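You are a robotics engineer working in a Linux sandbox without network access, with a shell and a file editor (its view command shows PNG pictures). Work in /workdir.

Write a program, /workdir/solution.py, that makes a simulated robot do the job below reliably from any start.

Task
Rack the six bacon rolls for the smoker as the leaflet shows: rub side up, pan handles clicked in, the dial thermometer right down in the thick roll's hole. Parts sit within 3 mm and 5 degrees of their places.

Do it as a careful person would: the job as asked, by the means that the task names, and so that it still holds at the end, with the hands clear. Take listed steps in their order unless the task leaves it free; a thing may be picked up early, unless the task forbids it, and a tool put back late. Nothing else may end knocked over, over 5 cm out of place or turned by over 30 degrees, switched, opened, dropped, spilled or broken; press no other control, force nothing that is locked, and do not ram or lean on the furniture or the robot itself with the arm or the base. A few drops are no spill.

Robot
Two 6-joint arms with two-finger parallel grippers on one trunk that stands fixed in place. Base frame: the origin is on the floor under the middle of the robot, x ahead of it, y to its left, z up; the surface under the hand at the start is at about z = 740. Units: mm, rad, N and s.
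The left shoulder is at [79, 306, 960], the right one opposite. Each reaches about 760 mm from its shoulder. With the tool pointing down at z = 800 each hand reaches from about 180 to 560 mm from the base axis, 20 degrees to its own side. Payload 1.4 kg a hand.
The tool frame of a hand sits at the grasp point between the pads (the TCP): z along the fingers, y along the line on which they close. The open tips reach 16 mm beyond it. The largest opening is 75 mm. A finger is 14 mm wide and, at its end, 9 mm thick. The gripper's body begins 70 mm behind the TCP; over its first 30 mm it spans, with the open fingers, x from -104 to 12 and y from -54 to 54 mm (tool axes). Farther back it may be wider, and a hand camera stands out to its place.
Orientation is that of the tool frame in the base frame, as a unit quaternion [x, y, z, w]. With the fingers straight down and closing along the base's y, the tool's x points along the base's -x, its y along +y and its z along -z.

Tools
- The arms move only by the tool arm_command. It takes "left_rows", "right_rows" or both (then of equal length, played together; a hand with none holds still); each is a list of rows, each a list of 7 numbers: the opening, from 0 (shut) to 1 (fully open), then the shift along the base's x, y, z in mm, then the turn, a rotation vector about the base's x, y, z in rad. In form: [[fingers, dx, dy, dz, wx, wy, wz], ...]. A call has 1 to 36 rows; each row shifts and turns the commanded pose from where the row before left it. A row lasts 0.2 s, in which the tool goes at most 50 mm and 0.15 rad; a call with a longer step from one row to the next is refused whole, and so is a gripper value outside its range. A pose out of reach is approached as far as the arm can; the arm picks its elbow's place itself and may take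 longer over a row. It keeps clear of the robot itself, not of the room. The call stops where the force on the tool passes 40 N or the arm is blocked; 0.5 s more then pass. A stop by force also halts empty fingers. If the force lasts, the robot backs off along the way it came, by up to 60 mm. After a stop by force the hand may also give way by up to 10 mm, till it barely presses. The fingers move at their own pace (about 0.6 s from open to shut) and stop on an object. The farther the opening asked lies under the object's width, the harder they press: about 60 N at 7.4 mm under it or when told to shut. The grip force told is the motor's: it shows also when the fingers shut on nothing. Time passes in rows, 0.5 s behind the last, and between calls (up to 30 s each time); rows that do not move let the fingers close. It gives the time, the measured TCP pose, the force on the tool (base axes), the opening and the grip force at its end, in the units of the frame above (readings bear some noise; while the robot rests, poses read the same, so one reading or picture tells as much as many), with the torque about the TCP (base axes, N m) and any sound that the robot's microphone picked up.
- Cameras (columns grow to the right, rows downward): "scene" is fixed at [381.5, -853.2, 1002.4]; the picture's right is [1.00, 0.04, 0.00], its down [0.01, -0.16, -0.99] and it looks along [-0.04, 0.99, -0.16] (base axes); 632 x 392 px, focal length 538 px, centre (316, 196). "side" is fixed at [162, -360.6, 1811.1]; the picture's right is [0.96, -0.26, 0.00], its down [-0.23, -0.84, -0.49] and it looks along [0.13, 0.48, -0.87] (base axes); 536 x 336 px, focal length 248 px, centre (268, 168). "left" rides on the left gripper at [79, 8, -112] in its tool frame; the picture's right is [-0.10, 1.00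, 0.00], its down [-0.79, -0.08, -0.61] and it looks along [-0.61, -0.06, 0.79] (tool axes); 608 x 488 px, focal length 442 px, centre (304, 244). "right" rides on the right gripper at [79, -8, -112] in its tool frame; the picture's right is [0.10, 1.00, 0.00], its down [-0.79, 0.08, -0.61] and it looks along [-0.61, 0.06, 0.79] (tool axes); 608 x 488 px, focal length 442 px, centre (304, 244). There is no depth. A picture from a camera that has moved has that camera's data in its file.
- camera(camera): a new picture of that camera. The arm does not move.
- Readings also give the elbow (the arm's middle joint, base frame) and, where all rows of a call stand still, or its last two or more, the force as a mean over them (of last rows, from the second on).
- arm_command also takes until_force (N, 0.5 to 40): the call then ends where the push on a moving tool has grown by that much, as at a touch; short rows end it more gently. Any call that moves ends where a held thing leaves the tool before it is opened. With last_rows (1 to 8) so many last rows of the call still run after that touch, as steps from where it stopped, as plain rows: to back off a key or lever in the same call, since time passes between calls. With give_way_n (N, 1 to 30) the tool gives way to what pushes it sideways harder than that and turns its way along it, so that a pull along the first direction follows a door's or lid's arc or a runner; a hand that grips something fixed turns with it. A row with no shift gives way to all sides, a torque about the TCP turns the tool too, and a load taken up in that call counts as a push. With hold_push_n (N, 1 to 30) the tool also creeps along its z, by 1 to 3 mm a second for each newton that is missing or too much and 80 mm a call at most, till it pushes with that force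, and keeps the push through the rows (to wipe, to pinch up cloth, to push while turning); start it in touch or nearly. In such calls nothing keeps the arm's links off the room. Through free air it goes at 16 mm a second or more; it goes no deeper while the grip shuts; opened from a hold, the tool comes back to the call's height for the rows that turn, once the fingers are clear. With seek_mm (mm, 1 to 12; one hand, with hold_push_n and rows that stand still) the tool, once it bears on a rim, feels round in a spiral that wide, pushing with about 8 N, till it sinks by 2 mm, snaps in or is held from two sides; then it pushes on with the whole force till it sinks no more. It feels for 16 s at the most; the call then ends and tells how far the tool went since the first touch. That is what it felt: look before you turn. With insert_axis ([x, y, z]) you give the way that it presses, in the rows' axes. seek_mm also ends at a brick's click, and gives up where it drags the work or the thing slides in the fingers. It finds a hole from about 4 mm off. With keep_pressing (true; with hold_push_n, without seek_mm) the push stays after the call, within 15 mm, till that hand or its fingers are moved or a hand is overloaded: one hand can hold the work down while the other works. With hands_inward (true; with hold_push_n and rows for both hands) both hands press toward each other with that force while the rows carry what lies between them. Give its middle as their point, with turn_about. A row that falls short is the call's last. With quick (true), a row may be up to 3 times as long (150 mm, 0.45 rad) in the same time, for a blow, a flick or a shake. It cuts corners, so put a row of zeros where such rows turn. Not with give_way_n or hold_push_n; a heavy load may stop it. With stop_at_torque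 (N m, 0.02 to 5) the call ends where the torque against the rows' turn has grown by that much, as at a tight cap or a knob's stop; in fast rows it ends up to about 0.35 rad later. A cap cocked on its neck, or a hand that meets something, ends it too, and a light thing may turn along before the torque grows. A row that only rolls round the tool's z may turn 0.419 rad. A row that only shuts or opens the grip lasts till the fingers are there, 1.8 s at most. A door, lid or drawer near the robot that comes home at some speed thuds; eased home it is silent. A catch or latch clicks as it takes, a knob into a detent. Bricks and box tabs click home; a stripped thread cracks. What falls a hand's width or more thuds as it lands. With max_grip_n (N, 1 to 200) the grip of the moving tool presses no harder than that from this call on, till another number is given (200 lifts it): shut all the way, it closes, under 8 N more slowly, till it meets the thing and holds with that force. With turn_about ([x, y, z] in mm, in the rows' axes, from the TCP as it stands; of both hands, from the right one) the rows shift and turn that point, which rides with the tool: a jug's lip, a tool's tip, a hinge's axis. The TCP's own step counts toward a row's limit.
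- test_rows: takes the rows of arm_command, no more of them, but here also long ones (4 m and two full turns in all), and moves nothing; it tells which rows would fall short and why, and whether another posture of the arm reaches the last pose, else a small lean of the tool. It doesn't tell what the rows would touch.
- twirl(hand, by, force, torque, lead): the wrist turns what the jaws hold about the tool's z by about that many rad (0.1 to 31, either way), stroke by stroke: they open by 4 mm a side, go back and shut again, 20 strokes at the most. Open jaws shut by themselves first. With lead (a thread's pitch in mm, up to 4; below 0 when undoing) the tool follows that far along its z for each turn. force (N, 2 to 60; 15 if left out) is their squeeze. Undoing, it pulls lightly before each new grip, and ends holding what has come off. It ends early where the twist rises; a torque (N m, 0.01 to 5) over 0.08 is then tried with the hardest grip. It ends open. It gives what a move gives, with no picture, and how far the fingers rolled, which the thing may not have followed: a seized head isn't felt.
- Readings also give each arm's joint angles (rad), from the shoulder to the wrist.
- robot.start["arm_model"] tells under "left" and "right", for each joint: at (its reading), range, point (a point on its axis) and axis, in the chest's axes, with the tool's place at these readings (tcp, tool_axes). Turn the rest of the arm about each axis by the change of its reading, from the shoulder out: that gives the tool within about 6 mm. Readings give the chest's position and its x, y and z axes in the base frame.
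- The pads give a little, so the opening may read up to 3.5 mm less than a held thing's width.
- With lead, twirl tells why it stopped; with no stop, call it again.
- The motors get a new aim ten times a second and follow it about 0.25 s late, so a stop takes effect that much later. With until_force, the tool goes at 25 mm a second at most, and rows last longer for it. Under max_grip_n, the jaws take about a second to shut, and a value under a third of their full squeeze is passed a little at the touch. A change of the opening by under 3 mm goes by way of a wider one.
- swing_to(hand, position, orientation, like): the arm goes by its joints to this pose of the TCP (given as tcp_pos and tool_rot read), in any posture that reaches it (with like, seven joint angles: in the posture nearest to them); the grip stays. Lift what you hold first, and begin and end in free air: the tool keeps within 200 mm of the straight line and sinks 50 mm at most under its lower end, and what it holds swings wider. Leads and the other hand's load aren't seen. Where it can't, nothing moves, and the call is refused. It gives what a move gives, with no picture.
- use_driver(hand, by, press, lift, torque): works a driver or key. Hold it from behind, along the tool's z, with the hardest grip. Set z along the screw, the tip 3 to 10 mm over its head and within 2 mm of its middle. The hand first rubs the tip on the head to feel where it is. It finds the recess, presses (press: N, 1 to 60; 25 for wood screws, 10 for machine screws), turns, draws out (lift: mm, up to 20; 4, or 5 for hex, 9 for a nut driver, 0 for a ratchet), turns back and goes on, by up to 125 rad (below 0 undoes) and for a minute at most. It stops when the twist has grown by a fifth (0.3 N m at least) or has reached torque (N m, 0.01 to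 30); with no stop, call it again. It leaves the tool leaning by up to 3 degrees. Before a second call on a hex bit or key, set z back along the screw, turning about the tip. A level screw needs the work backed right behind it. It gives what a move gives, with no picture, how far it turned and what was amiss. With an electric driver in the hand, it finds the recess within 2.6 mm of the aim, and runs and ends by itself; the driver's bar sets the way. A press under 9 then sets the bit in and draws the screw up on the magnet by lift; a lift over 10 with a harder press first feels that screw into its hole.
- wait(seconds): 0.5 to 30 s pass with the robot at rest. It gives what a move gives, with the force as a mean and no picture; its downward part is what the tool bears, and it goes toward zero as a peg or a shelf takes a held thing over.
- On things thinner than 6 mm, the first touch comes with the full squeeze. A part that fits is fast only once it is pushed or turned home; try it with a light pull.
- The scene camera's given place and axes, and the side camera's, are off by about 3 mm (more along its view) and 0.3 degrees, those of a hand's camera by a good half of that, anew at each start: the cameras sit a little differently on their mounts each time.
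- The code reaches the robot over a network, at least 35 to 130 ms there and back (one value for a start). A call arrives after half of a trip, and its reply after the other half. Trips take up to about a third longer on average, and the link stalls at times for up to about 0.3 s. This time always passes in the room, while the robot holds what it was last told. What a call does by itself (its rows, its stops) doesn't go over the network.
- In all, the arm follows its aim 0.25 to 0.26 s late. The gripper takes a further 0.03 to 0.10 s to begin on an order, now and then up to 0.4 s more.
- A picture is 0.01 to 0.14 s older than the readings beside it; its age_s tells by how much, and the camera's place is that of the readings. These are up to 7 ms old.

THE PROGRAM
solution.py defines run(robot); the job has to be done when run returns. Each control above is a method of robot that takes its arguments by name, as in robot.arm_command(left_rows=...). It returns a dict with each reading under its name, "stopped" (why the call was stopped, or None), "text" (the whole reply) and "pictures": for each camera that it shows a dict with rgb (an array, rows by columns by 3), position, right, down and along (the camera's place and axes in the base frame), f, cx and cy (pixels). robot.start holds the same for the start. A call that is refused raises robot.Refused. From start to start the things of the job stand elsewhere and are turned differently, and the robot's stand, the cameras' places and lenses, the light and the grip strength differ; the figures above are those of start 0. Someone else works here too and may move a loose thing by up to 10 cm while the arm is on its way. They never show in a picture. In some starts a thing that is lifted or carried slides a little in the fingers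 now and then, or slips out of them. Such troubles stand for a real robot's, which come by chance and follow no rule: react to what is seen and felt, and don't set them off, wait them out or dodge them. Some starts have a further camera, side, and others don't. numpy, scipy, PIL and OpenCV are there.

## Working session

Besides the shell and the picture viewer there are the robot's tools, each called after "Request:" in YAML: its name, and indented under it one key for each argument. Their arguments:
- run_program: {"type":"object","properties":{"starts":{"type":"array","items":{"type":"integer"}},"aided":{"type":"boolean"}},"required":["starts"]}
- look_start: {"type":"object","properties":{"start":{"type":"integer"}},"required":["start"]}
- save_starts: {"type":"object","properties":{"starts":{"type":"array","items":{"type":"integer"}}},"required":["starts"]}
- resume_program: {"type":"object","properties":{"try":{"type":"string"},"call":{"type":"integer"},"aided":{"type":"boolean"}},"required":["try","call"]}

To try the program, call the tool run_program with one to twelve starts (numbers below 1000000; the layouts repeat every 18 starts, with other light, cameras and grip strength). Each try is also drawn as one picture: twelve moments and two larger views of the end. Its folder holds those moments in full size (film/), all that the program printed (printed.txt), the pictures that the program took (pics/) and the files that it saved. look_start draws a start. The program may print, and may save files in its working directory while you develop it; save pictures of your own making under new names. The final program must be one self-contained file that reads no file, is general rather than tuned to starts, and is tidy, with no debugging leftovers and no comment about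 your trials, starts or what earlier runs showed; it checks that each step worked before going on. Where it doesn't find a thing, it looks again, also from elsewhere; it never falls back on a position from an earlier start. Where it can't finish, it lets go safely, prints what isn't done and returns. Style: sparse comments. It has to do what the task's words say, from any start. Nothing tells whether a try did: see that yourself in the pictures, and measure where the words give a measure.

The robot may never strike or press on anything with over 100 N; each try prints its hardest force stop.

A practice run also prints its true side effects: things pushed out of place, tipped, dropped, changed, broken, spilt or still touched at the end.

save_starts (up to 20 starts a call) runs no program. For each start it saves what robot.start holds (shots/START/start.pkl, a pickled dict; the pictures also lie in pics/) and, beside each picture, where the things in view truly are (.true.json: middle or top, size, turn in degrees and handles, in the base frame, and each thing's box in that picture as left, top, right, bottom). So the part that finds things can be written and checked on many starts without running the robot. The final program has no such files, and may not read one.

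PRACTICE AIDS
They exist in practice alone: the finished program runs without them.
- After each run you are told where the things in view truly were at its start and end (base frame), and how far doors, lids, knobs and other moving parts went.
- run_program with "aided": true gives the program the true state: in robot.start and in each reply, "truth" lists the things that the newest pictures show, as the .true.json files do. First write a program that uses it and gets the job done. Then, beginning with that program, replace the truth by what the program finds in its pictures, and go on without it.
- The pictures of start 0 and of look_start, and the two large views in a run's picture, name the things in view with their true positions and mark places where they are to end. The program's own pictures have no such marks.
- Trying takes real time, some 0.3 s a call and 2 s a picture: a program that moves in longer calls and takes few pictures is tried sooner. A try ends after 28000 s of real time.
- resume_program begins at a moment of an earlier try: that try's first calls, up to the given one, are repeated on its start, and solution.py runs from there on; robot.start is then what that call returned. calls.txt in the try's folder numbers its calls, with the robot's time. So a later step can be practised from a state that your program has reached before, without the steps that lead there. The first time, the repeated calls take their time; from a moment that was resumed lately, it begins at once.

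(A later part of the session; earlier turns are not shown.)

Request:
run_program:
  starts: [200,201,202,203,204,205,206,207,208,209,210,211]

```text
start 200: the program ran to its end; ended at 890 s after 517 calls; force stops 3, the hardest at 57 N; side effects: none; picture: runs/036_start200/film.png
truly, at the start (base frame, mm): blue drip pan middle [365.0, 42.0, 755.0], turned -90.0 degrees; wire cradle rack middle [278.0, -297.0, 763.0], turned -90.0 degrees; wire cradle rack middle [416.0, -296.0, 763.0], turned -90.0 degrees; slim bacon roll middle [265.0, 459.0, 768.0], turned -144.0 degrees; slim bacon roll middle [280.0, 342.0, 768.0], turned -93.0 degrees; slim bacon roll middle [283.0, 260.0, 768.0], turned -89.0 degrees; slim bacon roll middle [417.0, 261.0, 768.0], turned -92.0 degrees; slim bacon roll middle [419.0, 340.0, 768.0], turned -87.0 degrees; thick bacon roll middle [463.0, 483.0, 770.0], turned -174.0 degrees; dial meat thermometer middle [517.0, 253.0, 798.0], turned -90.0 degrees; red pan handle middle [512.0, -220.0, 795.0], turned 0.0 degrees; red pan handle middle [513.0, -370.0, 795.0], turned 0.0 degrees; rack board middle [376.0, -296.0, 758.0], turned -90.0 degrees; white meat board middle [382.0, 343.0, 780.0], turned -90.0 degrees
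truly, at the end (base frame, mm): blue drip pan middle [365.0, 42.0, 755.0], turned -90.0 degrees; wire cradle rack middle [425.0, 42.0, 757.0], turned -90.0 degrees; wire cradle rack middle [304.0, 41.0, 757.0], turned -90.0 degrees; slim bacon roll middle [425.0, 43.0, 776.0], turned -90.0 degrees; slim bacon roll middle [303.0, -36.0, 776.0], turned -90.0 degrees; slim bacon roll middle [328.0, 209.0, 764.0], turned -96.0 degrees; slim bacon roll middle [425.0, -34.0, 776.0], turned -89.0 degrees; slim bacon roll middle [426.0, 120.0, 776.0], turned -90.0 degrees; thick bacon roll middle [463.0, 484.0, 770.0], turned -174.0 degrees; dial meat thermometer middle [517.0, 254.0, 798.0], turned -90.0 degrees; red pan handle middle [512.0, -220.0, 795.0], turned 0.0 degrees; red pan handle middle [513.0, -370.0, 795.0], turned 0.0 degrees; white meat board middle [382.0, 343.0, 780.0], turned -90.0 degrees; rack board middle [376.0, -296.0, 758.0], turned -90.0 degrees
truly, parts that move: smoker lid turns from 0 (shut) to 102 (open) degrees: -0 at the start, -0 to -0 on the way, -0 at the end
near rack: it is out of place
far right roll: the slim roll slipped out
far middle roll: the slim roll slipped out
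far middle roll: it does not sit right
far middle roll: it does not sit right
far middle roll: it does not sit right
far rack: it is out of place
near left roll: the hand met something
near left roll: the hand met something
near left roll: the hand met something
near left roll: the hand met something
near left roll: the hand met something
near left roll: the hand met something
near left roll: the hand met something
near left roll: the hand met something
near left roll: the hand met something
near left roll: the hand met something
near left roll: the hand met something
near left roll: the hand met something
near left roll: the hand met something
near left roll: the hand met something
Stopped: too many tries. Not done: near left roll, thick roll, thermometer, left handle, right handle

start 201: the program ran to its end; ended at 556 s after 317 calls; force stops 0; side effects: none; picture: runs/036_start201/film.png
truly, at the start (base frame, mm): blue drip pan middle [315.0, 42.0, 755.0], turned -90.0 degrees; wire cradle rack middle [230.0, -267.0, 763.0], turned -89.0 degrees; wire cradle rack middle [368.0, -265.0, 763.0], turned -89.0 degrees; slim bacon roll middle [229.0, 455.0, 768.0], turned -12.0 degrees; slim bacon roll middle [208.0, 348.0, 768.0], turned -95.0 degrees; slim bacon roll middle [208.0, 266.0, 768.0], turned -91.0 degrees; slim bacon roll middle [342.0, 262.0, 768.0], turned -94.0 degrees; slim bacon roll middle [347.0, 341.0, 768.0], turned -89.0 degrees; thick bacon roll middle [353.0, 423.0, 773.0], turned -93.0 degrees; dial meat thermometer middle [442.0, 250.0, 798.0], turned -92.0 degrees; red pan handle middle [463.0, -189.0, 795.0], turned 1.0 degrees; red pan handle middle [465.0, -339.0, 795.0], turned 1.0 degrees; white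 meat board middle [310.0, 345.0, 780.0], turned -92.0 degrees; rack board middle [328.0, -266.0, 758.0], turned -89.0 degrees
truly, at the end (base frame, mm): blue drip pan middle [315.0, 42.0, 755.0], turned -90.0 degrees; wire cradle rack middle [255.0, 42.0, 757.0], turned -90.0 degrees; wire cradle rack middle [375.0, 41.0, 757.0], turned -90.0 degrees; slim bacon roll middle [375.0, -36.0, 776.0], turned -89.0 degrees; slim bacon roll middle [254.0, 121.0, 776.0], turned -90.0 degrees; slim bacon roll middle [255.0, -36.0, 776.0], turned -90.0 degrees; slim bacon roll middle [375.0, 119.0, 776.0], turned -90.0 degrees; slim bacon roll middle [376.0, 43.0, 776.0], turned -90.0 degrees; thick bacon roll middle [255.0, 43.0, 781.0], turned -90.0 degrees; dial meat thermometer middle [256.0, 42.0, 810.0], turned -152.0 degrees; red pan handle middle [315.0, 181.0, 789.0], turned -90.0 degrees; red pan handle middle [315.0, -97.0, 789.0], turned -90.0 degrees; white meat board middle [310.0, 345.0, 780.0], turned -92.0 degrees; rack board middle [328.0, -266.0, 758.0], turned -89.0 degrees
far rack: it does not sit right

start 202: the program ran to its end; ended at 526 s after 290 calls; force stops 0; side effects: none; picture: runs/036_start202/film.png
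truly, at the start (base frame, mm): blue drip pan middle [365.0, 42.0, 755.0], turned -90.0 degrees; wire cradle rack middle [279.0, -311.0, 763.0], turned -89.0 degrees; wire cradle rack middle [417.0, -308.0, 763.0], turned -89.0 degrees; slim bacon roll middle [285.0, 416.0, 768.0], turned -70.0 degrees; slim bacon roll middle [276.0, 342.0, 768.0], turned -92.0 degrees; slim bacon roll middle [281.0, 260.0, 768.0], turned -88.0 degrees; slim bacon roll middle [415.0, 262.0, 768.0], turned -91.0 degrees; slim bacon roll middle [415.0, 341.0, 768.0], turned -86.0 degrees; thick bacon roll middle [417.0, 424.0, 773.0], turned -90.0 degrees; dial meat thermometer middle [515.0, 256.0, 798.0], turned -89.0 degrees; red pan handle middle [511.0, -230.0, 795.0], turned 1.0 degrees; red pan handle middle [515.0, -380.0, 795.0], turned 1.0 degrees; rack board middle [377.0, -309.0, 758.0], turned -89.0 degrees; white meat board middle [378.0, 344.0, 780.0], turned -89.0 degrees
truly, at the end (base frame, mm): blue drip pan middle [365.0, 42.0, 755.0], turned -90.0 degrees; wire cradle rack middle [426.0, 42.0, 757.0], turned 90.0 degrees; wire cradle rack middle [305.0, 40.0, 757.0], turned 90.0 degrees; slim bacon roll middle [425.0, -35.0, 776.0], turned -90.0 degrees; slim bacon roll middle [425.0, 119.0, 776.0], turned -90.0 degrees; slim bacon roll middle [425.0, 42.0, 776.0], turned -90.0 degrees; slim bacon roll middle [305.0, 121.0, 776.0], turned -89.0 degrees; slim bacon roll middle [305.0, -37.0, 776.0], turned -89.0 degrees; thick bacon roll middle [305.0, 41.0, 781.0], turned -90.0 degrees; dial meat thermometer middle [304.0, 42.0, 810.0], turned 149.0 degrees; red pan handle middle [365.0, 181.0, 789.0], turned 90.0 degrees; red pan handle middle [365.0,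 -97.0, 789.0], turned -90.0 degrees; white meat board middle [378.0, 344.0, 780.0], turned -89.0 degrees; rack board middle [377.0, -309.0, 758.0], turned -89.0 degrees
truly, parts that move: brown takeout box right inner wall turns from 90 (shut) to 0 (open) degrees: 0 at the start, 0 to 0 on the way, 0 at the end; brown takeout box front wall turns from 90 (shut) to 0 (open) degrees: 0 at the start, 0 to 0 on the way, 0 at the end; brown takeout box left front ear turns from 90 (shut) to 0 (open) degrees: -0 at the start, -0 to -0 on the way, -0 at the end; brown takeout box left inner wall turns from 90 (shut) to 0 (open) degrees: 0 at the start, 0 to 0 on the way, 0 at the end
near rack: the rack slipped out

start 203: the program ran to its end; ended at 586 s after 325 calls; force stops 0; side effects: none; picture: runs/036_start203/film.png
truly, at the start (base frame, mm): blue drip pan middle [365.0, -58.0, 755.0], turned -90.0 degrees; wire cradle rack middle [279.0, -406.0, 763.0], turned -88.0 degrees; wire cradle rack middle [416.0, -401.0, 763.0], turned -88.0 degrees; slim bacon roll middle [298.0, 426.0, 764.0], turned -43.0 degrees; slim bacon roll middle [306.0, 281.0, 768.0], turned -93.0 degrees; slim bacon roll middle [308.0, 199.0, 768.0], turned -89.0 degrees; slim bacon roll middle [442.0, 198.0, 768.0], turned -92.0 degrees; slim bacon roll middle [445.0, 277.0, 768.0], turned -87.0 degrees; thick bacon roll middle [493.0, 426.0, 769.0], turned 125.0 degrees; dial meat thermometer middle [542.0, 189.0, 798.0], turned -90.0 degrees; red pan handle middle [510.0, -323.0, 795.0], turned 2.0 degrees; red pan handle middle [515.0, -473.0, 795.0], turned 2.0 degrees; rack board middle [376.0, -403.0, 758.0], turned -88.0 degrees; white meat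 board middle [408.0, 280.0, 780.0], turned -90.0 degrees
truly, at the end (base frame, mm): blue drip pan middle [365.0, -58.0, 755.0], turned -90.0 degrees; wire cradle rack middle [303.0, -58.0, 757.0], turned 90.0 degrees; wire cradle rack middle [424.0, -59.0, 757.0], turned -90.0 degrees; slim bacon roll middle [304.0, -136.0, 776.0], turned -90.0 degrees; slim bacon roll middle [303.0, 21.0, 776.0], turned -90.0 degrees; slim bacon roll middle [424.0, 20.0, 776.0], turned -90.0 degrees; slim bacon roll middle [425.0, -58.0, 776.0], turned -90.0 degrees; slim bacon roll middle [426.0, -137.0, 776.0], turned -91.0 degrees; thick bacon roll middle [304.0, -58.0, 781.0], turned -90.0 degrees; dial meat thermometer middle [303.0, -57.0, 810.0], turned -75.0 degrees; red pan handle middle [365.0, 81.0, 789.0], turned -90.0 degrees; red pan handle middle [365.0, -197.0, 789.0], turned -90.0 degrees; rack board middle [376.0, -403.0, 758.0], turned -88.0 degrees; white meat board middle [408.0, 280.0, 780.0], turned -90.0 degrees
far left roll: the slim roll slipped out
near right roll: the slim roll slipped out

start 204: the program ran to its end; ended at 557 s after 359 calls; force stops 0; side effects: none; picture: runs/036_start204/film.png
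truly, at the start (base frame, mm): blue drip pan middle [415.0, 92.0, 755.0], turned -90.0 degrees; wire cradle rack middle [319.0, -214.0, 763.0], turned -94.0 degrees; wire cradle rack middle [457.0, -223.0, 763.0], turned -94.0 degrees; slim bacon roll middle [330.0, 492.0, 768.0], turned -91.0 degrees; slim bacon roll middle [324.0, 410.0, 768.0], turned -96.0 degrees; slim bacon roll middle [323.0, 328.0, 768.0], turned -92.0 degrees; slim bacon roll middle [457.0, 322.0, 768.0], turned -95.0 degrees; slim bacon roll middle [463.0, 401.0, 768.0], turned -90.0 degrees; thick bacon roll middle [518.0, 523.0, 773.0], turned -4.0 degrees; dial meat thermometer middle [557.0, 310.0, 798.0], turned -93.0 degrees; red pan handle middle [558.0, -154.0, 795.0], turned -4.0 degrees; red pan handle middle [548.0, -304.0, 795.0], turned -4.0 degrees; white meat board middle [426.0, 406.0, 780.0], turned -93.0 degrees; rack board middle [417.0, -220.0, 758.0], turned -94.0 degrees
truly, at the end (base frame, mm): blue drip pan middle [415.0, 92.0, 755.0], turned -90.0 degrees; wire cradle rack middle [474.0, 92.0, 757.0], turned -90.0 degrees; wire cradle rack middle [355.0, 93.0, 757.0], turned -90.0 degrees; slim bacon roll middle [355.0, 16.0, 776.0], turned -89.0 degrees; slim bacon roll middle [475.0, 170.0, 776.0], turned -90.0 degrees; slim bacon roll middle [475.0, 92.0, 776.0], turned -90.0 degrees; slim bacon roll middle [355.0, 171.0, 776.0], turned -89.0 degrees; slim bacon roll middle [476.0, 15.0, 776.0], turned -90.0 degrees; thick bacon roll middle [356.0, 93.0, 781.0], turned -90.0 degrees; dial meat thermometer middle [355.0, 92.0, 810.0], turned -36.0 degrees; red pan handle middle [415.0, -47.0, 789.0], turned 90.0 degrees; red pan handle middle [415.0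, 231.0, 789.0], turned 90.0 degrees; white meat board middle [426.0, 406.0, 780.0], turned -93.0 degrees; rack board middle [417.0, -220.0, 758.0], turned -94.0 degrees
far rack: it does not sit right

start 205: the program ran to its end; ended at 544 s after 318 calls; force stops 0; side effects: none; picture: runs/036_start205/film.png
truly, at the start (base frame, mm): blue drip pan middle [365.0, -58.0, 755.0], turned -90.0 degrees; wire cradle rack middle [271.0, -401.0, 763.0], turned -90.0 degrees; wire cradle rack middle [409.0, -401.0, 763.0], turned -90.0 degrees; slim bacon roll middle [279.0, 406.0, 766.0], turned -179.0 degrees; slim bacon roll middle [262.0, 268.0, 768.0], turned -91.0 degrees; slim bacon roll middle [268.0, 186.0, 768.0], turned -87.0 degrees; slim bacon roll middle [402.0, 191.0, 768.0], turned -90.0 degrees; slim bacon roll middle [401.0, 270.0, 768.0], turned -85.0 degrees; thick bacon roll middle [401.0, 353.0, 773.0], turned -89.0 degrees; dial meat thermometer middle [502.0, 187.0, 798.0], turned -88.0 degrees; red pan handle middle [506.0, -327.0, 795.0], turned 0.0 degrees; red pan handle middle [505.0, -477.0, 795.0], turned 0.0 degrees; rack board middle [369.0, -401.0, 758.0], turned -90.0 degrees; white meat board middle [364.0, 272.0, 780.0], turned -88.0 degrees
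truly, at the end (base frame, mm): blue drip pan middle [365.0, -58.0, 755.0], turned -90.0 degrees; wire cradle rack middle [426.0, -58.0, 757.0], turned 90.0 degrees; wire cradle rack middle [306.0, -58.0, 757.0], turned -90.0 degrees; slim bacon roll middle [306.0, 20.0, 776.0], turned -90.0 degrees; slim bacon roll middle [306.0, -136.0, 776.0], turned -90.0 degrees; slim bacon roll middle [424.0, -135.0, 776.0], turned -90.0 degrees; slim bacon roll middle [426.0, -58.0, 776.0], turned -90.0 degrees; slim bacon roll middle [427.0, 20.0, 776.0], turned -90.0 degrees; thick bacon roll middle [306.0, -58.0, 781.0], turned -90.0 degrees; dial meat thermometer middle [305.0, -59.0, 810.0], turned 150.0 degrees; red pan handle middle [365.0, 81.0, 789.0], turned -90.0 degrees; red pan handle middle [365.0, -197.0, 789.0], turned -90.0 degrees; rack board middle [369.0, -401.0, 758.0], turned -90.0 degrees; white meat board middle [364.0, 272.0, 780.0], turned -88.0 degrees
truly, parts that move: brown takeout box right front ear turns from 90 (shut) to 0 (open) degrees: -0 at the start, -0 to -0 on the way, -0 at the end; brown takeout box front wall turns from 90 (shut) to 0 (open) degrees: 0 at the start, 0 to 0 on the way, 0 at the end; brown takeout box left front ear turns from 90 (shut) to 0 (open) degrees: -0 at the start, -0 to -0 on the way, -0 at the end; brown takeout box left inner wall turns from 90 (shut) to 0 (open) degrees: 0 at the start, 0 to 0 on the way, 0 at the end; brown takeout box left outer wall turns from 90 (shut) to 0 (open) degrees: 0 at the start, 0 to 0 on the way, 0 at the end
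thick roll: the thick roll is gone

start 206: the program ran to its end; ended at 575 s after 347 calls; force stops 0; side effects: none; picture: runs/036_start206/film.png
truly, at the start (base frame, mm): blue drip pan middle [465.0, -8.0, 755.0], turned -90.0 degrees; wire cradle rack middle [367.0, -349.0, 763.0], turned -88.0 degrees; wire cradle rack middle [504.0, -344.0, 763.0], turned -88.0 degrees; slim bacon roll middle [349.0, 398.0, 768.0], turned -94.0 degrees; slim bacon roll middle [355.0, 301.0, 768.0], turned -93.0 degrees; slim bacon roll middle [358.0, 219.0, 768.0], turned -89.0 degrees; slim bacon roll middle [492.0, 218.0, 768.0], turned -92.0 degrees; slim bacon roll middle [494.0, 297.0, 768.0], turned -87.0 degrees; thick bacon roll middle [538.0, 448.0, 769.0], turned -31.0 degrees; dial meat thermometer middle [592.0, 210.0, 798.0], turned -90.0 degrees; red pan handle middle [598.0, -267.0, 795.0], turned 2.0 degrees; red pan handle middle [603.0, -416.0, 795.0], turned 2.0 degrees; white meat board middle [457.0, 300.0, 780.0], turned -90.0 degrees
truly, at the end (base frame, mm): blue drip pan middle [465.0, -8.0, 755.0], turned -90.0 degrees; wire cradle rack middle [526.0, -8.0, 757.0], turned 90.0 degrees; wire cradle rack middle [405.0, -6.0, 757.0], turned -90.0 degrees; slim bacon roll middle [525.0, 69.0, 776.0], turned -90.0 degrees; slim bacon roll middle [406.0, -84.0, 776.0], turned -90.0 degrees; slim bacon roll middle [525.0, -9.0, 776.0], turned -90.0 degrees; slim bacon roll middle [524.0, -86.0, 776.0], turned -90.0 degrees; slim bacon roll middle [405.0, 71.0, 776.0], turned -90.0 degrees; thick bacon roll middle [405.0, -8.0, 781.0], turned -90.0 degrees; dial meat thermometer middle [403.0, -7.0, 810.0], turned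 -62.0 degrees; red pan handle middle [465.0, -147.0, 789.0], turned 90.0 degrees; red pan handle middle [465.0, 131.0, 789.0], turned 90.0 degrees; rack board middle [464.0, -346.0, 758.0], turned -88.0 degrees; white meat board middle [457.0, 300.0, 780.0], turned -90.0 degrees; smoker lid middle [61.0, 799.0, 872.0], turned to -0.0 degrees (shut 0.0, open 102.0)
truly, parts that move: smoker lid turns from 0 (shut) to 102 (open) degrees: -0 at the start, -0 to -0 on the way, -0 at the end
thick roll: it does not sit right

start 207: the program ran to its end; ended at 839 s after 510 calls; force stops 0; side effects: none; picture: runs/036_start207/film.png
truly, at the start (base frame, mm): blue drip pan middle [465.0, -8.0, 755.0], turned -90.0 degrees; wire cradle rack middle [374.0, -340.0, 763.0], turned -93.0 degrees; wire cradle rack middle [511.0, -347.0, 763.0], turned -93.0 degrees; slim bacon roll middle [383.0, 428.0, 765.0], turned 124.0 degrees; slim bacon roll middle [378.0, 292.0, 768.0], turned -93.0 degrees; slim bacon roll middle [381.0, 210.0, 768.0], turned -89.0 degrees; slim bacon roll middle [515.0, 210.0, 768.0], turned -92.0 degrees; slim bacon roll middle [517.0, 289.0, 768.0], turned -87.0 degrees; thick bacon roll middle [520.0, 372.0, 773.0], turned -91.0 degrees; dial meat thermometer middle [615.0, 202.0, 798.0], turned -90.0 degrees; red pan handle middle [611.0, -277.0, 795.0], turned -3.0 degrees; red pan handle middle [604.0, -426.0, 795.0], turned -3.0 degrees; white meat board middle [480.0, 292.0, 780.0], turned -90.0 degrees; rack board middle [471.0, -345.0, 758.0], turned -93.0 degrees
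truly, at the end (base frame, mm): blue drip pan middle [465.0, -8.0, 755.0], turned -90.0 degrees; wire cradle rack middle [406.0, -7.0, 757.0], turned -90.0 degrees; wire cradle rack middle [526.0, -7.0, 757.0], turned 90.0 degrees; slim bacon roll middle [405.0, 71.0, 776.0], turned -90.0 degrees; slim bacon roll middle [528.0, -84.0, 776.0], turned -89.0 degrees; slim bacon roll middle [406.0, -85.0, 776.0], turned -89.0 degrees; slim bacon roll middle [526.0, 71.0, 776.0], turned -90.0 degrees; slim bacon roll middle [525.0, -8.0, 776.0], turned -90.0 degrees; thick bacon roll middle [406.0, -6.0, 781.0], turned -90.0 degrees; dial meat thermometer middle [405.0, -5.0, 810.0], turned -58.0 degrees; red pan handle middle [466.0, -147.0, 789.0], turned 90.0 degrees; red pan handle middle [465.0, 131.0, 789.0], turned 90.0 degrees; rack board middle [471.0, -345.0, 758.0], turned -93.0 degrees; white meat board middle [480.0, 292.0, 780.0], turned -90.0 degrees; smoker lid middle [61.0, 799.0, 872.0], turned to -0.0 degrees (shut 0.0, open 102.0)
truly, parts that move: smoker lid turns from 0 (shut) to 102 (open) degrees: -0 at the start, -0 to -0 on the way, -0 at the end
far rack: the hand met something
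far rack: the hand met something
far rack: the hand met something
far rack: the hand met something
far rack: the hand does not get there
far rack: the hand does not get there
far rack: the hand does not get there
far rack: the rack has moved

start 208: the program ran to its end; ended at 582 s after 313 calls; force stops 0; side effects: none; picture: runs/036_start208/film.png
truly, at the start (base frame, mm): blue drip pan middle [365.0, 42.0, 755.0], turned -90.0 degrees; wire cradle rack middle [272.0, -282.0, 763.0], turned -87.0 degrees; wire cradle rack middle [410.0, -275.0, 763.0], turned -87.0 degrees; slim bacon roll middle [272.0, 446.0, 768.0], turned -91.0 degrees; slim bacon roll middle [266.0, 365.0, 768.0], turned -96.0 degrees; slim bacon roll middle [264.0, 283.0, 768.0], turned -92.0 degrees; slim bacon roll middle [397.0, 274.0, 768.0], turned -95.0 degrees; slim bacon roll middle [404.0, 353.0, 768.0], turned -90.0 degrees; thick bacon roll middle [441.0, 513.0, 763.0], turned -107.0 degrees; dial meat thermometer middle [497.0, 261.0, 798.0], turned -93.0 degrees; red pan handle middle [502.0, -196.0, 795.0], turned 3.0 degrees; red pan handle middle [509.0, -346.0, 795.0], turned 3.0 degrees; white meat board middle [367.0, 358.0, 780.0], turned -93.0 degrees; rack board middle [370.0, -277.0, 758.0], turned -87.0 degrees
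truly, at the end (base frame, mm): blue drip pan middle [365.0, 42.0, 755.0], turned -90.0 degrees; wire cradle rack middle [426.0, 42.0, 757.0], turned -90.0 degrees; wire cradle rack middle [305.0, 44.0, 757.0], turned -90.0 degrees; slim bacon roll middle [425.0, -35.0, 776.0], turned -90.0 degrees; slim bacon roll middle [427.0, 42.0, 776.0], turned -90.0 degrees; slim bacon roll middle [426.0, 121.0, 776.0], turned -90.0 degrees; slim bacon roll middle [306.0, 121.0, 776.0], turned -90.0 degrees; slim bacon roll middle [306.0, -35.0, 776.0], turned -90.0 degrees; thick bacon roll middle [305.0, 43.0, 781.0], turned -89.0 degrees; dial meat thermometer middle [306.0, 42.0, 810.0], turned -159.0 degrees; red pan handle middle [365.0, -97.0, 789.0], turned -90.0 degrees; red pan handle middle [365.0, 181.0, 789.0], turned 90.0 degrees; white meat board middle [367.0, 358.0, 780.0], turned -93.0 degrees; rack board middle [370.0, -277.0, 758.0], turned -87.0 degrees
truly, parts that move: brown takeout box right front ear turns from 90 (shut) to 0 (open) degrees: -0 at the start, -0 to -0 on the way, -0 at the end; brown takeout box front wall turns from 90 (shut) to 0 (open) degrees: 0 at the start, 0 to 0 on the way, 0 at the end
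thick roll: it does not sit right

start 209: the program ran to its end; ended at 577 s after 339 calls; force stops 0; side effects: none; picture: runs/036_start209/film.png
truly, at the start (base frame, mm): blue drip pan middle [515.0, 42.0, 755.0], turned -90.0 degrees; wire cradle rack middle [413.0, -287.0, 763.0], turned -89.0 degrees; wire cradle rack middle [550.0, -285.0, 763.0], turned -89.0 degrees; slim bacon roll middle [391.0, 451.0, 768.0], turned -63.0 degrees; slim bacon roll middle [425.0, 338.0, 768.0], turned -91.0 degrees; slim bacon roll middle [431.0, 256.0, 768.0], turned -87.0 degrees; slim bacon roll middle [565.0, 262.0, 768.0], turned -90.0 degrees; slim bacon roll middle [564.0, 341.0, 768.0], turned -85.0 degrees; thick bacon roll middle [582.0, 487.0, 770.0], turned -3.0 degrees; dial meat thermometer middle [665.0, 258.0, 798.0], turned -88.0 degrees; red pan handle middle [645.0, -208.0, 795.0], turned 1.0 degrees; red pan handle middle [648.0, -358.0, 795.0], turned 1.0 degrees; smoker lid middle [111.0, 849.0, 872.0], turned to -0.0 degrees (shut 0.0, open 102.0)
truly, at the end (base frame, mm): blue drip pan middle [515.0, 42.0, 755.0], turned -90.0 degrees; wire cradle rack middle [454.0, 43.0, 757.0], turned 90.0 degrees; wire cradle rack middle [574.0, 42.0, 757.0], turned -90.0 degrees; slim bacon roll middle [574.0, 42.0, 776.0], turned -91.0 degrees; slim bacon roll middle [454.0, -34.0, 776.0], turned -89.0 degrees; slim bacon roll middle [575.0, -34.0, 776.0], turned -90.0 degrees; slim bacon roll middle [574.0, 119.0, 776.0], turned -91.0 degrees; slim bacon roll middle [454.0, 121.0, 776.0], turned -90.0 degrees; thick bacon roll middle [454.0, 43.0, 781.0], turned -89.0 degrees; dial meat thermometer middle [453.0,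 42.0, 810.0], turned 167.0 degrees; red pan handle middle [515.0, -97.0, 789.0], turned -89.0 degrees; red pan handle middle [515.0, 181.0, 789.0], turned 90.0 degrees; white meat board middle [527.0, 342.0, 780.0], turned -88.0 degrees; rack board middle [510.0, -285.0, 758.0], turned -89.0 degrees
truly, parts that move: smoker lid turns from 0 (shut) to 102 (open) degrees: -0 at the start, -0 to -0 on the way, -0 at the end; brown takeout box right inner wall turns from 90 (shut) to 0 (open) degrees: 0 at the start, 0 to 0 on the way, 0 at the end; brown takeout box front wall turns from 90 (shut) to 0 (open) degrees: 0 at the start, 0 to 0 on the way, 0 at the end; brown takeout box left front ear turns from 90 (shut) to 0 (open) degrees: -0 at the start, -0 to -0 on the way, -0 at the end; brown takeout box right front ear turns from 90 (shut) to 0 (open) degrees: -0 at the start, -0 to -0 on the way, -0 at the end
near rack: the rack slipped out

start 210: the program ran to its end; ended at 582 s after 326 calls; force stops 0; side effects: none; picture: runs/036_start210/film.png
truly, at the start (base frame, mm): blue drip pan middle [415.0, -8.0, 755.0], turned -90.0 degrees; wire cradle rack middle [334.0, -313.0, 763.0], turned -90.0 degrees; wire cradle rack middle [472.0, -312.0, 763.0], turned -90.0 degrees; slim bacon roll middle [347.0, 488.0, 760.0], turned -12.0 degrees; slim bacon roll middle [321.0, 313.0, 768.0], turned -91.0 degrees; slim bacon roll middle [327.0, 231.0, 768.0], turned -87.0 degrees; slim bacon roll middle [461.0, 236.0, 768.0], turned -90.0 degrees; slim bacon roll middle [460.0, 315.0, 768.0], turned -85.0 degrees; thick bacon roll middle [527.0, 493.0, 767.0], turned 83.0 degrees; dial meat thermometer middle [561.0, 232.0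, 798.0], turned -88.0 degrees; red pan handle middle [568.0, -237.0, 795.0], turned 0.0 degrees; red pan handle middle [568.0, -387.0, 795.0], turned 0.0 degrees; rack board middle [432.0, -312.0, 758.0], turned -90.0 degrees; white meat board middle [423.0, 317.0, 780.0], turned -88.0 degrees
truly, at the end (base frame, mm): blue drip pan middle [415.0, -8.0, 755.0], turned -90.0 degrees; wire cradle rack middle [475.0, -9.0, 757.0], turned -90.0 degrees; wire cradle rack middle [354.0, -8.0, 757.0], turned 90.0 degrees; slim bacon roll middle [477.0, -87.0, 776.0], turned -90.0 degrees; slim bacon roll middle [475.0, 69.0, 776.0], turned -90.0 degrees; slim bacon roll middle [476.0, -9.0, 776.0], turned -90.0 degrees; slim bacon roll middle [354.0, 71.0, 776.0], turned -90.0 degrees; slim bacon roll middle [354.0, -86.0, 776.0], turned -90.0 degrees; thick bacon roll middle [355.0, -9.0, 781.0], turned -90.0 degrees; dial meat thermometer middle [354.0, -8.0, 810.0], turned -59.0 degrees; red pan handle middle [415.0, -147.0, 789.0], turned -90.0 degrees; red pan handle middle [415.0, 131.0, 789.0], turned 90.0 degrees; rack board middle [432.0, -312.0, 758.0], turned -90.0 degrees; white meat board middle [423.0, 317.0, 780.0], turned -88.0 degrees
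near rack: the rack has moved

start 211: the program ran to its end; ended at 507 s after 299 calls; force stops 0; side effects: none; picture: runs/036_start211/film.png
truly, at the start (base frame, mm): blue drip pan middle [415.0, -58.0, 755.0], turned -90.0 degrees; wire cradle rack middle [323.0, -377.0, 763.0], turned -89.0 degrees; wire cradle rack middle [461.0, -375.0, 763.0], turned -89.0 degrees; slim bacon roll middle [345.0, 360.0, 768.0], turned -34.0 degrees; slim bacon roll middle [322.0, 266.0, 768.0], turned -94.0 degrees; slim bacon roll middle [324.0, 184.0, 768.0], turned -90.0 degrees; slim bacon roll middle [458.0, 183.0, 768.0], turned -93.0 degrees; slim bacon roll middle [461.0, 262.0, 768.0], turned -88.0 degrees; thick bacon roll middle [488.0, 369.0, 773.0], turned -101.0 degrees; dial meat thermometer middle [558.0, 174.0, 798.0], turned -91.0 degrees; red pan handle middle [556.0, -299.0, 795.0], turned 1.0 degrees; red pan handle middle [558.0, -449.0, 795.0], turned 1.0 degrees; rack board middle [421.0, -376.0, 758.0], turned -89.0 degrees; white meat board middle [424.0, 265.0, 780.0], turned -91.0 degrees
truly, at the end (base frame, mm): blue drip pan middle [415.0, -58.0, 755.0], turned -90.0 degrees; wire cradle rack middle [354.0, -58.0, 757.0], turned -90.0 degrees; wire cradle rack middle [475.0, -58.0, 757.0], turned -90.0 degrees; slim bacon roll middle [475.0, -58.0, 776.0], turned -90.0 degrees; slim bacon roll middle [475.0, 20.0, 776.0], turned -90.0 degrees; slim bacon roll middle [475.0, -136.0, 776.0], turned -90.0 degrees; slim bacon roll middle [355.0, 21.0, 776.0], turned -90.0 degrees; slim bacon roll middle [356.0, -136.0, 776.0], turned -90.0 degrees; thick bacon roll middle [355.0, -58.0, 781.0], turned -90.0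 degrees; dial meat thermometer middle [354.0, -57.0, 810.0], turned -76.0 degrees; red pan handle middle [415.0, -197.0, 789.0], turned -90.0 degrees; red pan handle middle [415.0, 81.0, 789.0], turned 90.0 degrees; rack board middle [421.0, -376.0, 758.0], turned -89.0 degrees; white meat board middle [424.0, 265.0, 780.0], turned -91.0 degrees; smoker lid middle [11.0, 749.0, 872.0], turned to -0.0 degrees (shut 0.0, open 102.0)
truly, parts that move: smoker lid turns from 0 (shut) to 102 (open) degrees: -0 at the start, -0 to -0 on the way, -0 at the end; brown takeout box right inner wall turns from 90 (shut) to 0 (open) degrees: 0 at the start, 0 to 0 on the way, 0 at the end; brown takeout box right outer wall turns from 90 (shut) to 0 (open) degrees: 0 at the start, 0 to 0 on the way, 0 at the end; brown takeout box front wall turns from 90 (shut) to 0 (open) degrees: 0 at the start, 0 to 0 on the way, 0 at the end; brown takeout box left front ear turns from 90 (shut) to 0 (open) degrees: -0 at the start, -0 to -0 on the way, -0 at the end
```

```bash
cd /workdir; grep -E "^(WORK_ON|PICK|PUT|MISHAP|LOCATE|INSPECT|  =>|   #)" runs/036_start200/notes.txt | cut -c1-170 | head -100
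```

```text
WORK_ON far rack
PICK rack1 right w=58 at [ 280.2 -301.5  750. ] z=[-0.0, 0.17, -0.98] y=[-1.0, -0.01, 0.0]
PUT rack1 w=56.8 final=True at [428.7  37.7 743.9] z=[-0.0, 0.17, -0.98] intool [ 2.5  0.3 21.6]
LOCATE pan
  => off [ 0.3 -1.5  0.1  0.4  0.6 -0. ]
WORK_ON near rack
PICK rack0 right w=58 at [ 420.7 -301.6  749.9] z=[-0.0, -0.0, -1.0] y=[-1.0, -0.01, 0.0]
PUT rack0 w=56.8 final=True at [306.9  35.3 744.2] z=[-0.0, -0.0, -1.0] intool [ 0.1  0.4 19.8]
  => off [-0.1  1.5  0.4  0.2  0.3  0.1]
INSPECT far rack
WORK_ON near rack
PICK rack0 left w=58 at [310.7  42.8 744.3] z=[-0.01, 0.0, -1.0] y=[1.0, -0.0, -0.01]
PUT rack0 w=57.0 final=True at [309.6  42.1 744.3] z=[-0.0, -0.0, -1.0] intool [ 0.6  0.4 21.2]
  => off [-0.8 -0.1  0.2 -0.   0.3 -0.1]
INSPECT far rack
WORK_ON far right roll
PICK slim4 left w=43 at [292.1 261.2 768.5] z=[0.12, 0.0, -0.99] y=[-0.02, 1.0, -0.0]
PUT slim4 w=42.3 final=True at [434.6 -35.6 775.7] z=[0.12, -0.0, -0.99] intool [-0.2  0.5 11.1]
   #124 stopped in row 10 (left hand): the held thing left the tool; the commanded pose is now the measured one F [2.0, -1.8, -0.1]
MISHAP the slim roll slipped out
  => off [-35.2 185.   77.2   0.2   0.1   0.3]
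WORK_ON far right roll
LOCATE slim4
PICK slim0 left w=43 at [430.1 338.8 767.7] z=[0.49, 0.01, -0.87] y=[-0.05, 1.0, -0.01]
PUT slim0 w=42.0 final=True at [433.1 -37.8 775.7] z=[0.5, -0.01, -0.87] intool [ 0.9  1.4 11.7]
  => off [ 0.5 -1.8  0.2  1.1  0.3 -0.2]
WORK_ON far middle roll
PICK slim2 left w=43 at [289.2 340.7 768.4] z=[-0.01, -0.02, -1.0] y=[0.05, 1.0, -0.03]
   #156 stopped in row 8 (left hand): the held thing left the tool; the commanded pose is now the measured one F [0.1, -0.3, -0.8]
MISHAP the slim roll slipped out
WORK_ON far middle roll
LOCATE slim2
PICK slim3 left w=43 at [274.1 459.3 767.8] z=[-0.05, -0.04, -1.0] y=[0.82, 0.57, -0.07]
PUT slim3 w=42.2 final=True at [432.7  40.7 775.7] z=[-0.0, -0.01, -1.0] intool [ 0.5  0.3 10.3]
  => off [-1.1  1.7  0.2 -0.7 -0.3 -0.1]
MISHAP it does not sit right
WORK_ON far middle roll
PICK slim3 right w=43 at [431.3  42.6 775.7] z=[0.13, 0.13, -0.98] y=[-0.0, 0.99, 0.13]
PUT slim3 w=42.0 final=True at [430.1  38.8 775.7] z=[0.12, 0.12, -0.99] intool [ 0.4  0.7 10.5]
  => off [-0.6 -0.8  0.2  0.9  1.  -0.1]
MISHAP it does not sit right
WORK_ON far middle roll
PICK slim3 left w=43 at [434.1  37.4 775.6] z=[0.36, 0.14, -0.92] y=[0.01, 0.99, 0.15]
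PUT slim3 w=41.9 final=True at [434.5  38.5 775.6] z=[0.37, 0.11, -0.92] intool [-0.2  0.7 11.8]
  => off [-0.9 -1.5  0.3  0.4  0.3 -0.7]
MISHAP it does not sit right
WORK_ON far middle roll
PICK slim3 right w=43 at [439.9  37.  775.4] z=[0.48, 0.11, -0.87] y=[0.02, 0.99, 0.14]
PUT slim3 w=42.0 final=True at [440.1  38.5 775.5] z=[0.49, 0.1, -0.87] intool [-0.6  1.1 11.1]
  => off [-1.4 -0.3  0.3  0.3  0.3  0.1]
WORK_ON far rack
PICK slim3 left w=43 at [440.9  37.8 775.5] z=[-0.15, -0.12, -0.98] y=[-0.0, 0.99, -0.12]
PUT slim3 w=41.9 final=False at [426.6 371.7 768.2] z=[0.14, -0.13, -0.98] intool [-1.1  0.5 10.3]
  => off [-0.4  0.7  1.4  1.8  0.3 -0.1]
WORK_ON far rack
PICK slim0 left w=43 at [443.3 -39.7 775.1] z=[0.24, 0.11, -0.96] y=[0.01, 0.99, 0.12]
PUT slim0 w=41.8 final=False at [502.8 356.7 768.1] z=[0.12, -0.26, -0.96] intool [ 0.2  0.1 11.2]
  => off [-2.2 -1.2  0.5 -1.3  0.1  0.4]
WORK_ON far rack
PICK rack1 left w=58 at [444.4  35.3 743.1] z=[-0.01, -0.0, -1.0] y=[1.0, -0.01, -0.01]
PUT rack1 w=56.8 final=True at [443.7  39.4 743.4] z=[-0.01, 0.0, -1.0] intool [-0.4  0.3 20.7]
  => off [ 0.   0.2  0.1  0.2 -0.8  0.1]
WORK_ON far right roll
PICK slim1 left w=43 at [437.4 259.1 766.8] z=[0.49, -0.04, -0.87] y=[0.04, 1.0, -0.02]
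PUT slim1 w=42.3 final=True at [445.2 -38.7 775.3] z=[0.5, 0.01, -0.87] intool [ 0.6 -0.7 11.2]
  => off [-0.8  0.9  0.2  0.3  0.2  0.8]
WORK_ON far middle roll
PICK slim3 left w=43 at [435.  370.2 767.3] z=[0.11, -0.13, -0.99] y=[-0.99, 0.02, -0.12]
PUT slim3 w=41.8 final=True at [447.   38.5 775.4] z=[-0.14, -0.12, -0.98] intool [-0.4  0.1 12.1]
  => off [ 0.   1.3  0.2  0.1  0.5 -0. ]
WORK_ON far left roll
PICK slim0 left w=43 at [509.6 354.1 766.1] z=[-0.02, -0.26, -0.97] y=[1.0, -0.0, -0.02]
PUT slim0 w=42.3 final=True at [446.9 116.4 775.4] z=[0.25, -0.0, -0.97] intool [ 0.   0.1 10.8]
  => off [ 0.6  0.1  0.2 -0.2  0.7 -0.1]
WORK_ON near right roll
PICK slim2 left w=43 at [305.9 342.1 768.1] z=[-0.27, -0.11, -0.96] y=[0.07, 0.99, -0.13]
PUT slim2 w=41.9 final=True at [326.5 -39.3 776.5] z=[-0.26, -0.14, -0.96] intool [-0.6  0.3 10.6]
  => off [-0.7  0.4  0.2 -0.1 -0.3  0. ]
WORK_ON near left roll
PICK slim4 left w=42 at [351.9 207.1 764.8] z=[0.22, 0.5, -0.84] y=[0.07, 0.85, 0.53]
MISHAP the hand met something
WORK_ON near left roll
PICK slim4 left w=41 at [351.7 207.2 764.8] z=[-0.06, 0.16, -0.98] y=[0.05, 0.99, 0.16]
MISHAP the hand met something
WORK_ON near left roll
PICK slim4 left w=42 at [351.6 207.2 764.8] z=[0.35, 0.47, -0.81] y=[0.08, 0.85, 0.53]
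   #419 stopped in row 4 (left hand): the force on the tool passed its limit at 57 N (the readings are from after the stop); the commanded pose is now the measured one F 
MISHAP the hand met something
WORK_ON near left roll
PICK slim4 left w=42 at [352.9 207.  764.8] z=[-0.04, 0.42, -0.91] y=[0.07, 0.91, 0.41]
   #425 stopped in row 6 (left hand): the force on the tool passed its limit at 41 N (the readings are from after the stop); the commanded pose is now the measured one F 
MISHAP the hand met something
WORK_ON near left roll
PICK slim4 left w=39 at [354.2 207.9 764.8] z=[-0.07, -0.09, -0.99] y=[0.04, 0.99, -0.1]
MISHAP the hand met something
WORK_ON near left roll
PICK slim4 left w=39 at [354.8 207.7 764.9] z=[0.06, -0.1, -0.99] y=[0.04, 0.99, -0.1]
MISHAP the hand met something
WORK_ON near left roll
PICK slim4 right w=42 at [354.9 207.7 764.9] z=[0.22, 0.39, -0.9] y=[0.07, 0.91, 0.41]
```

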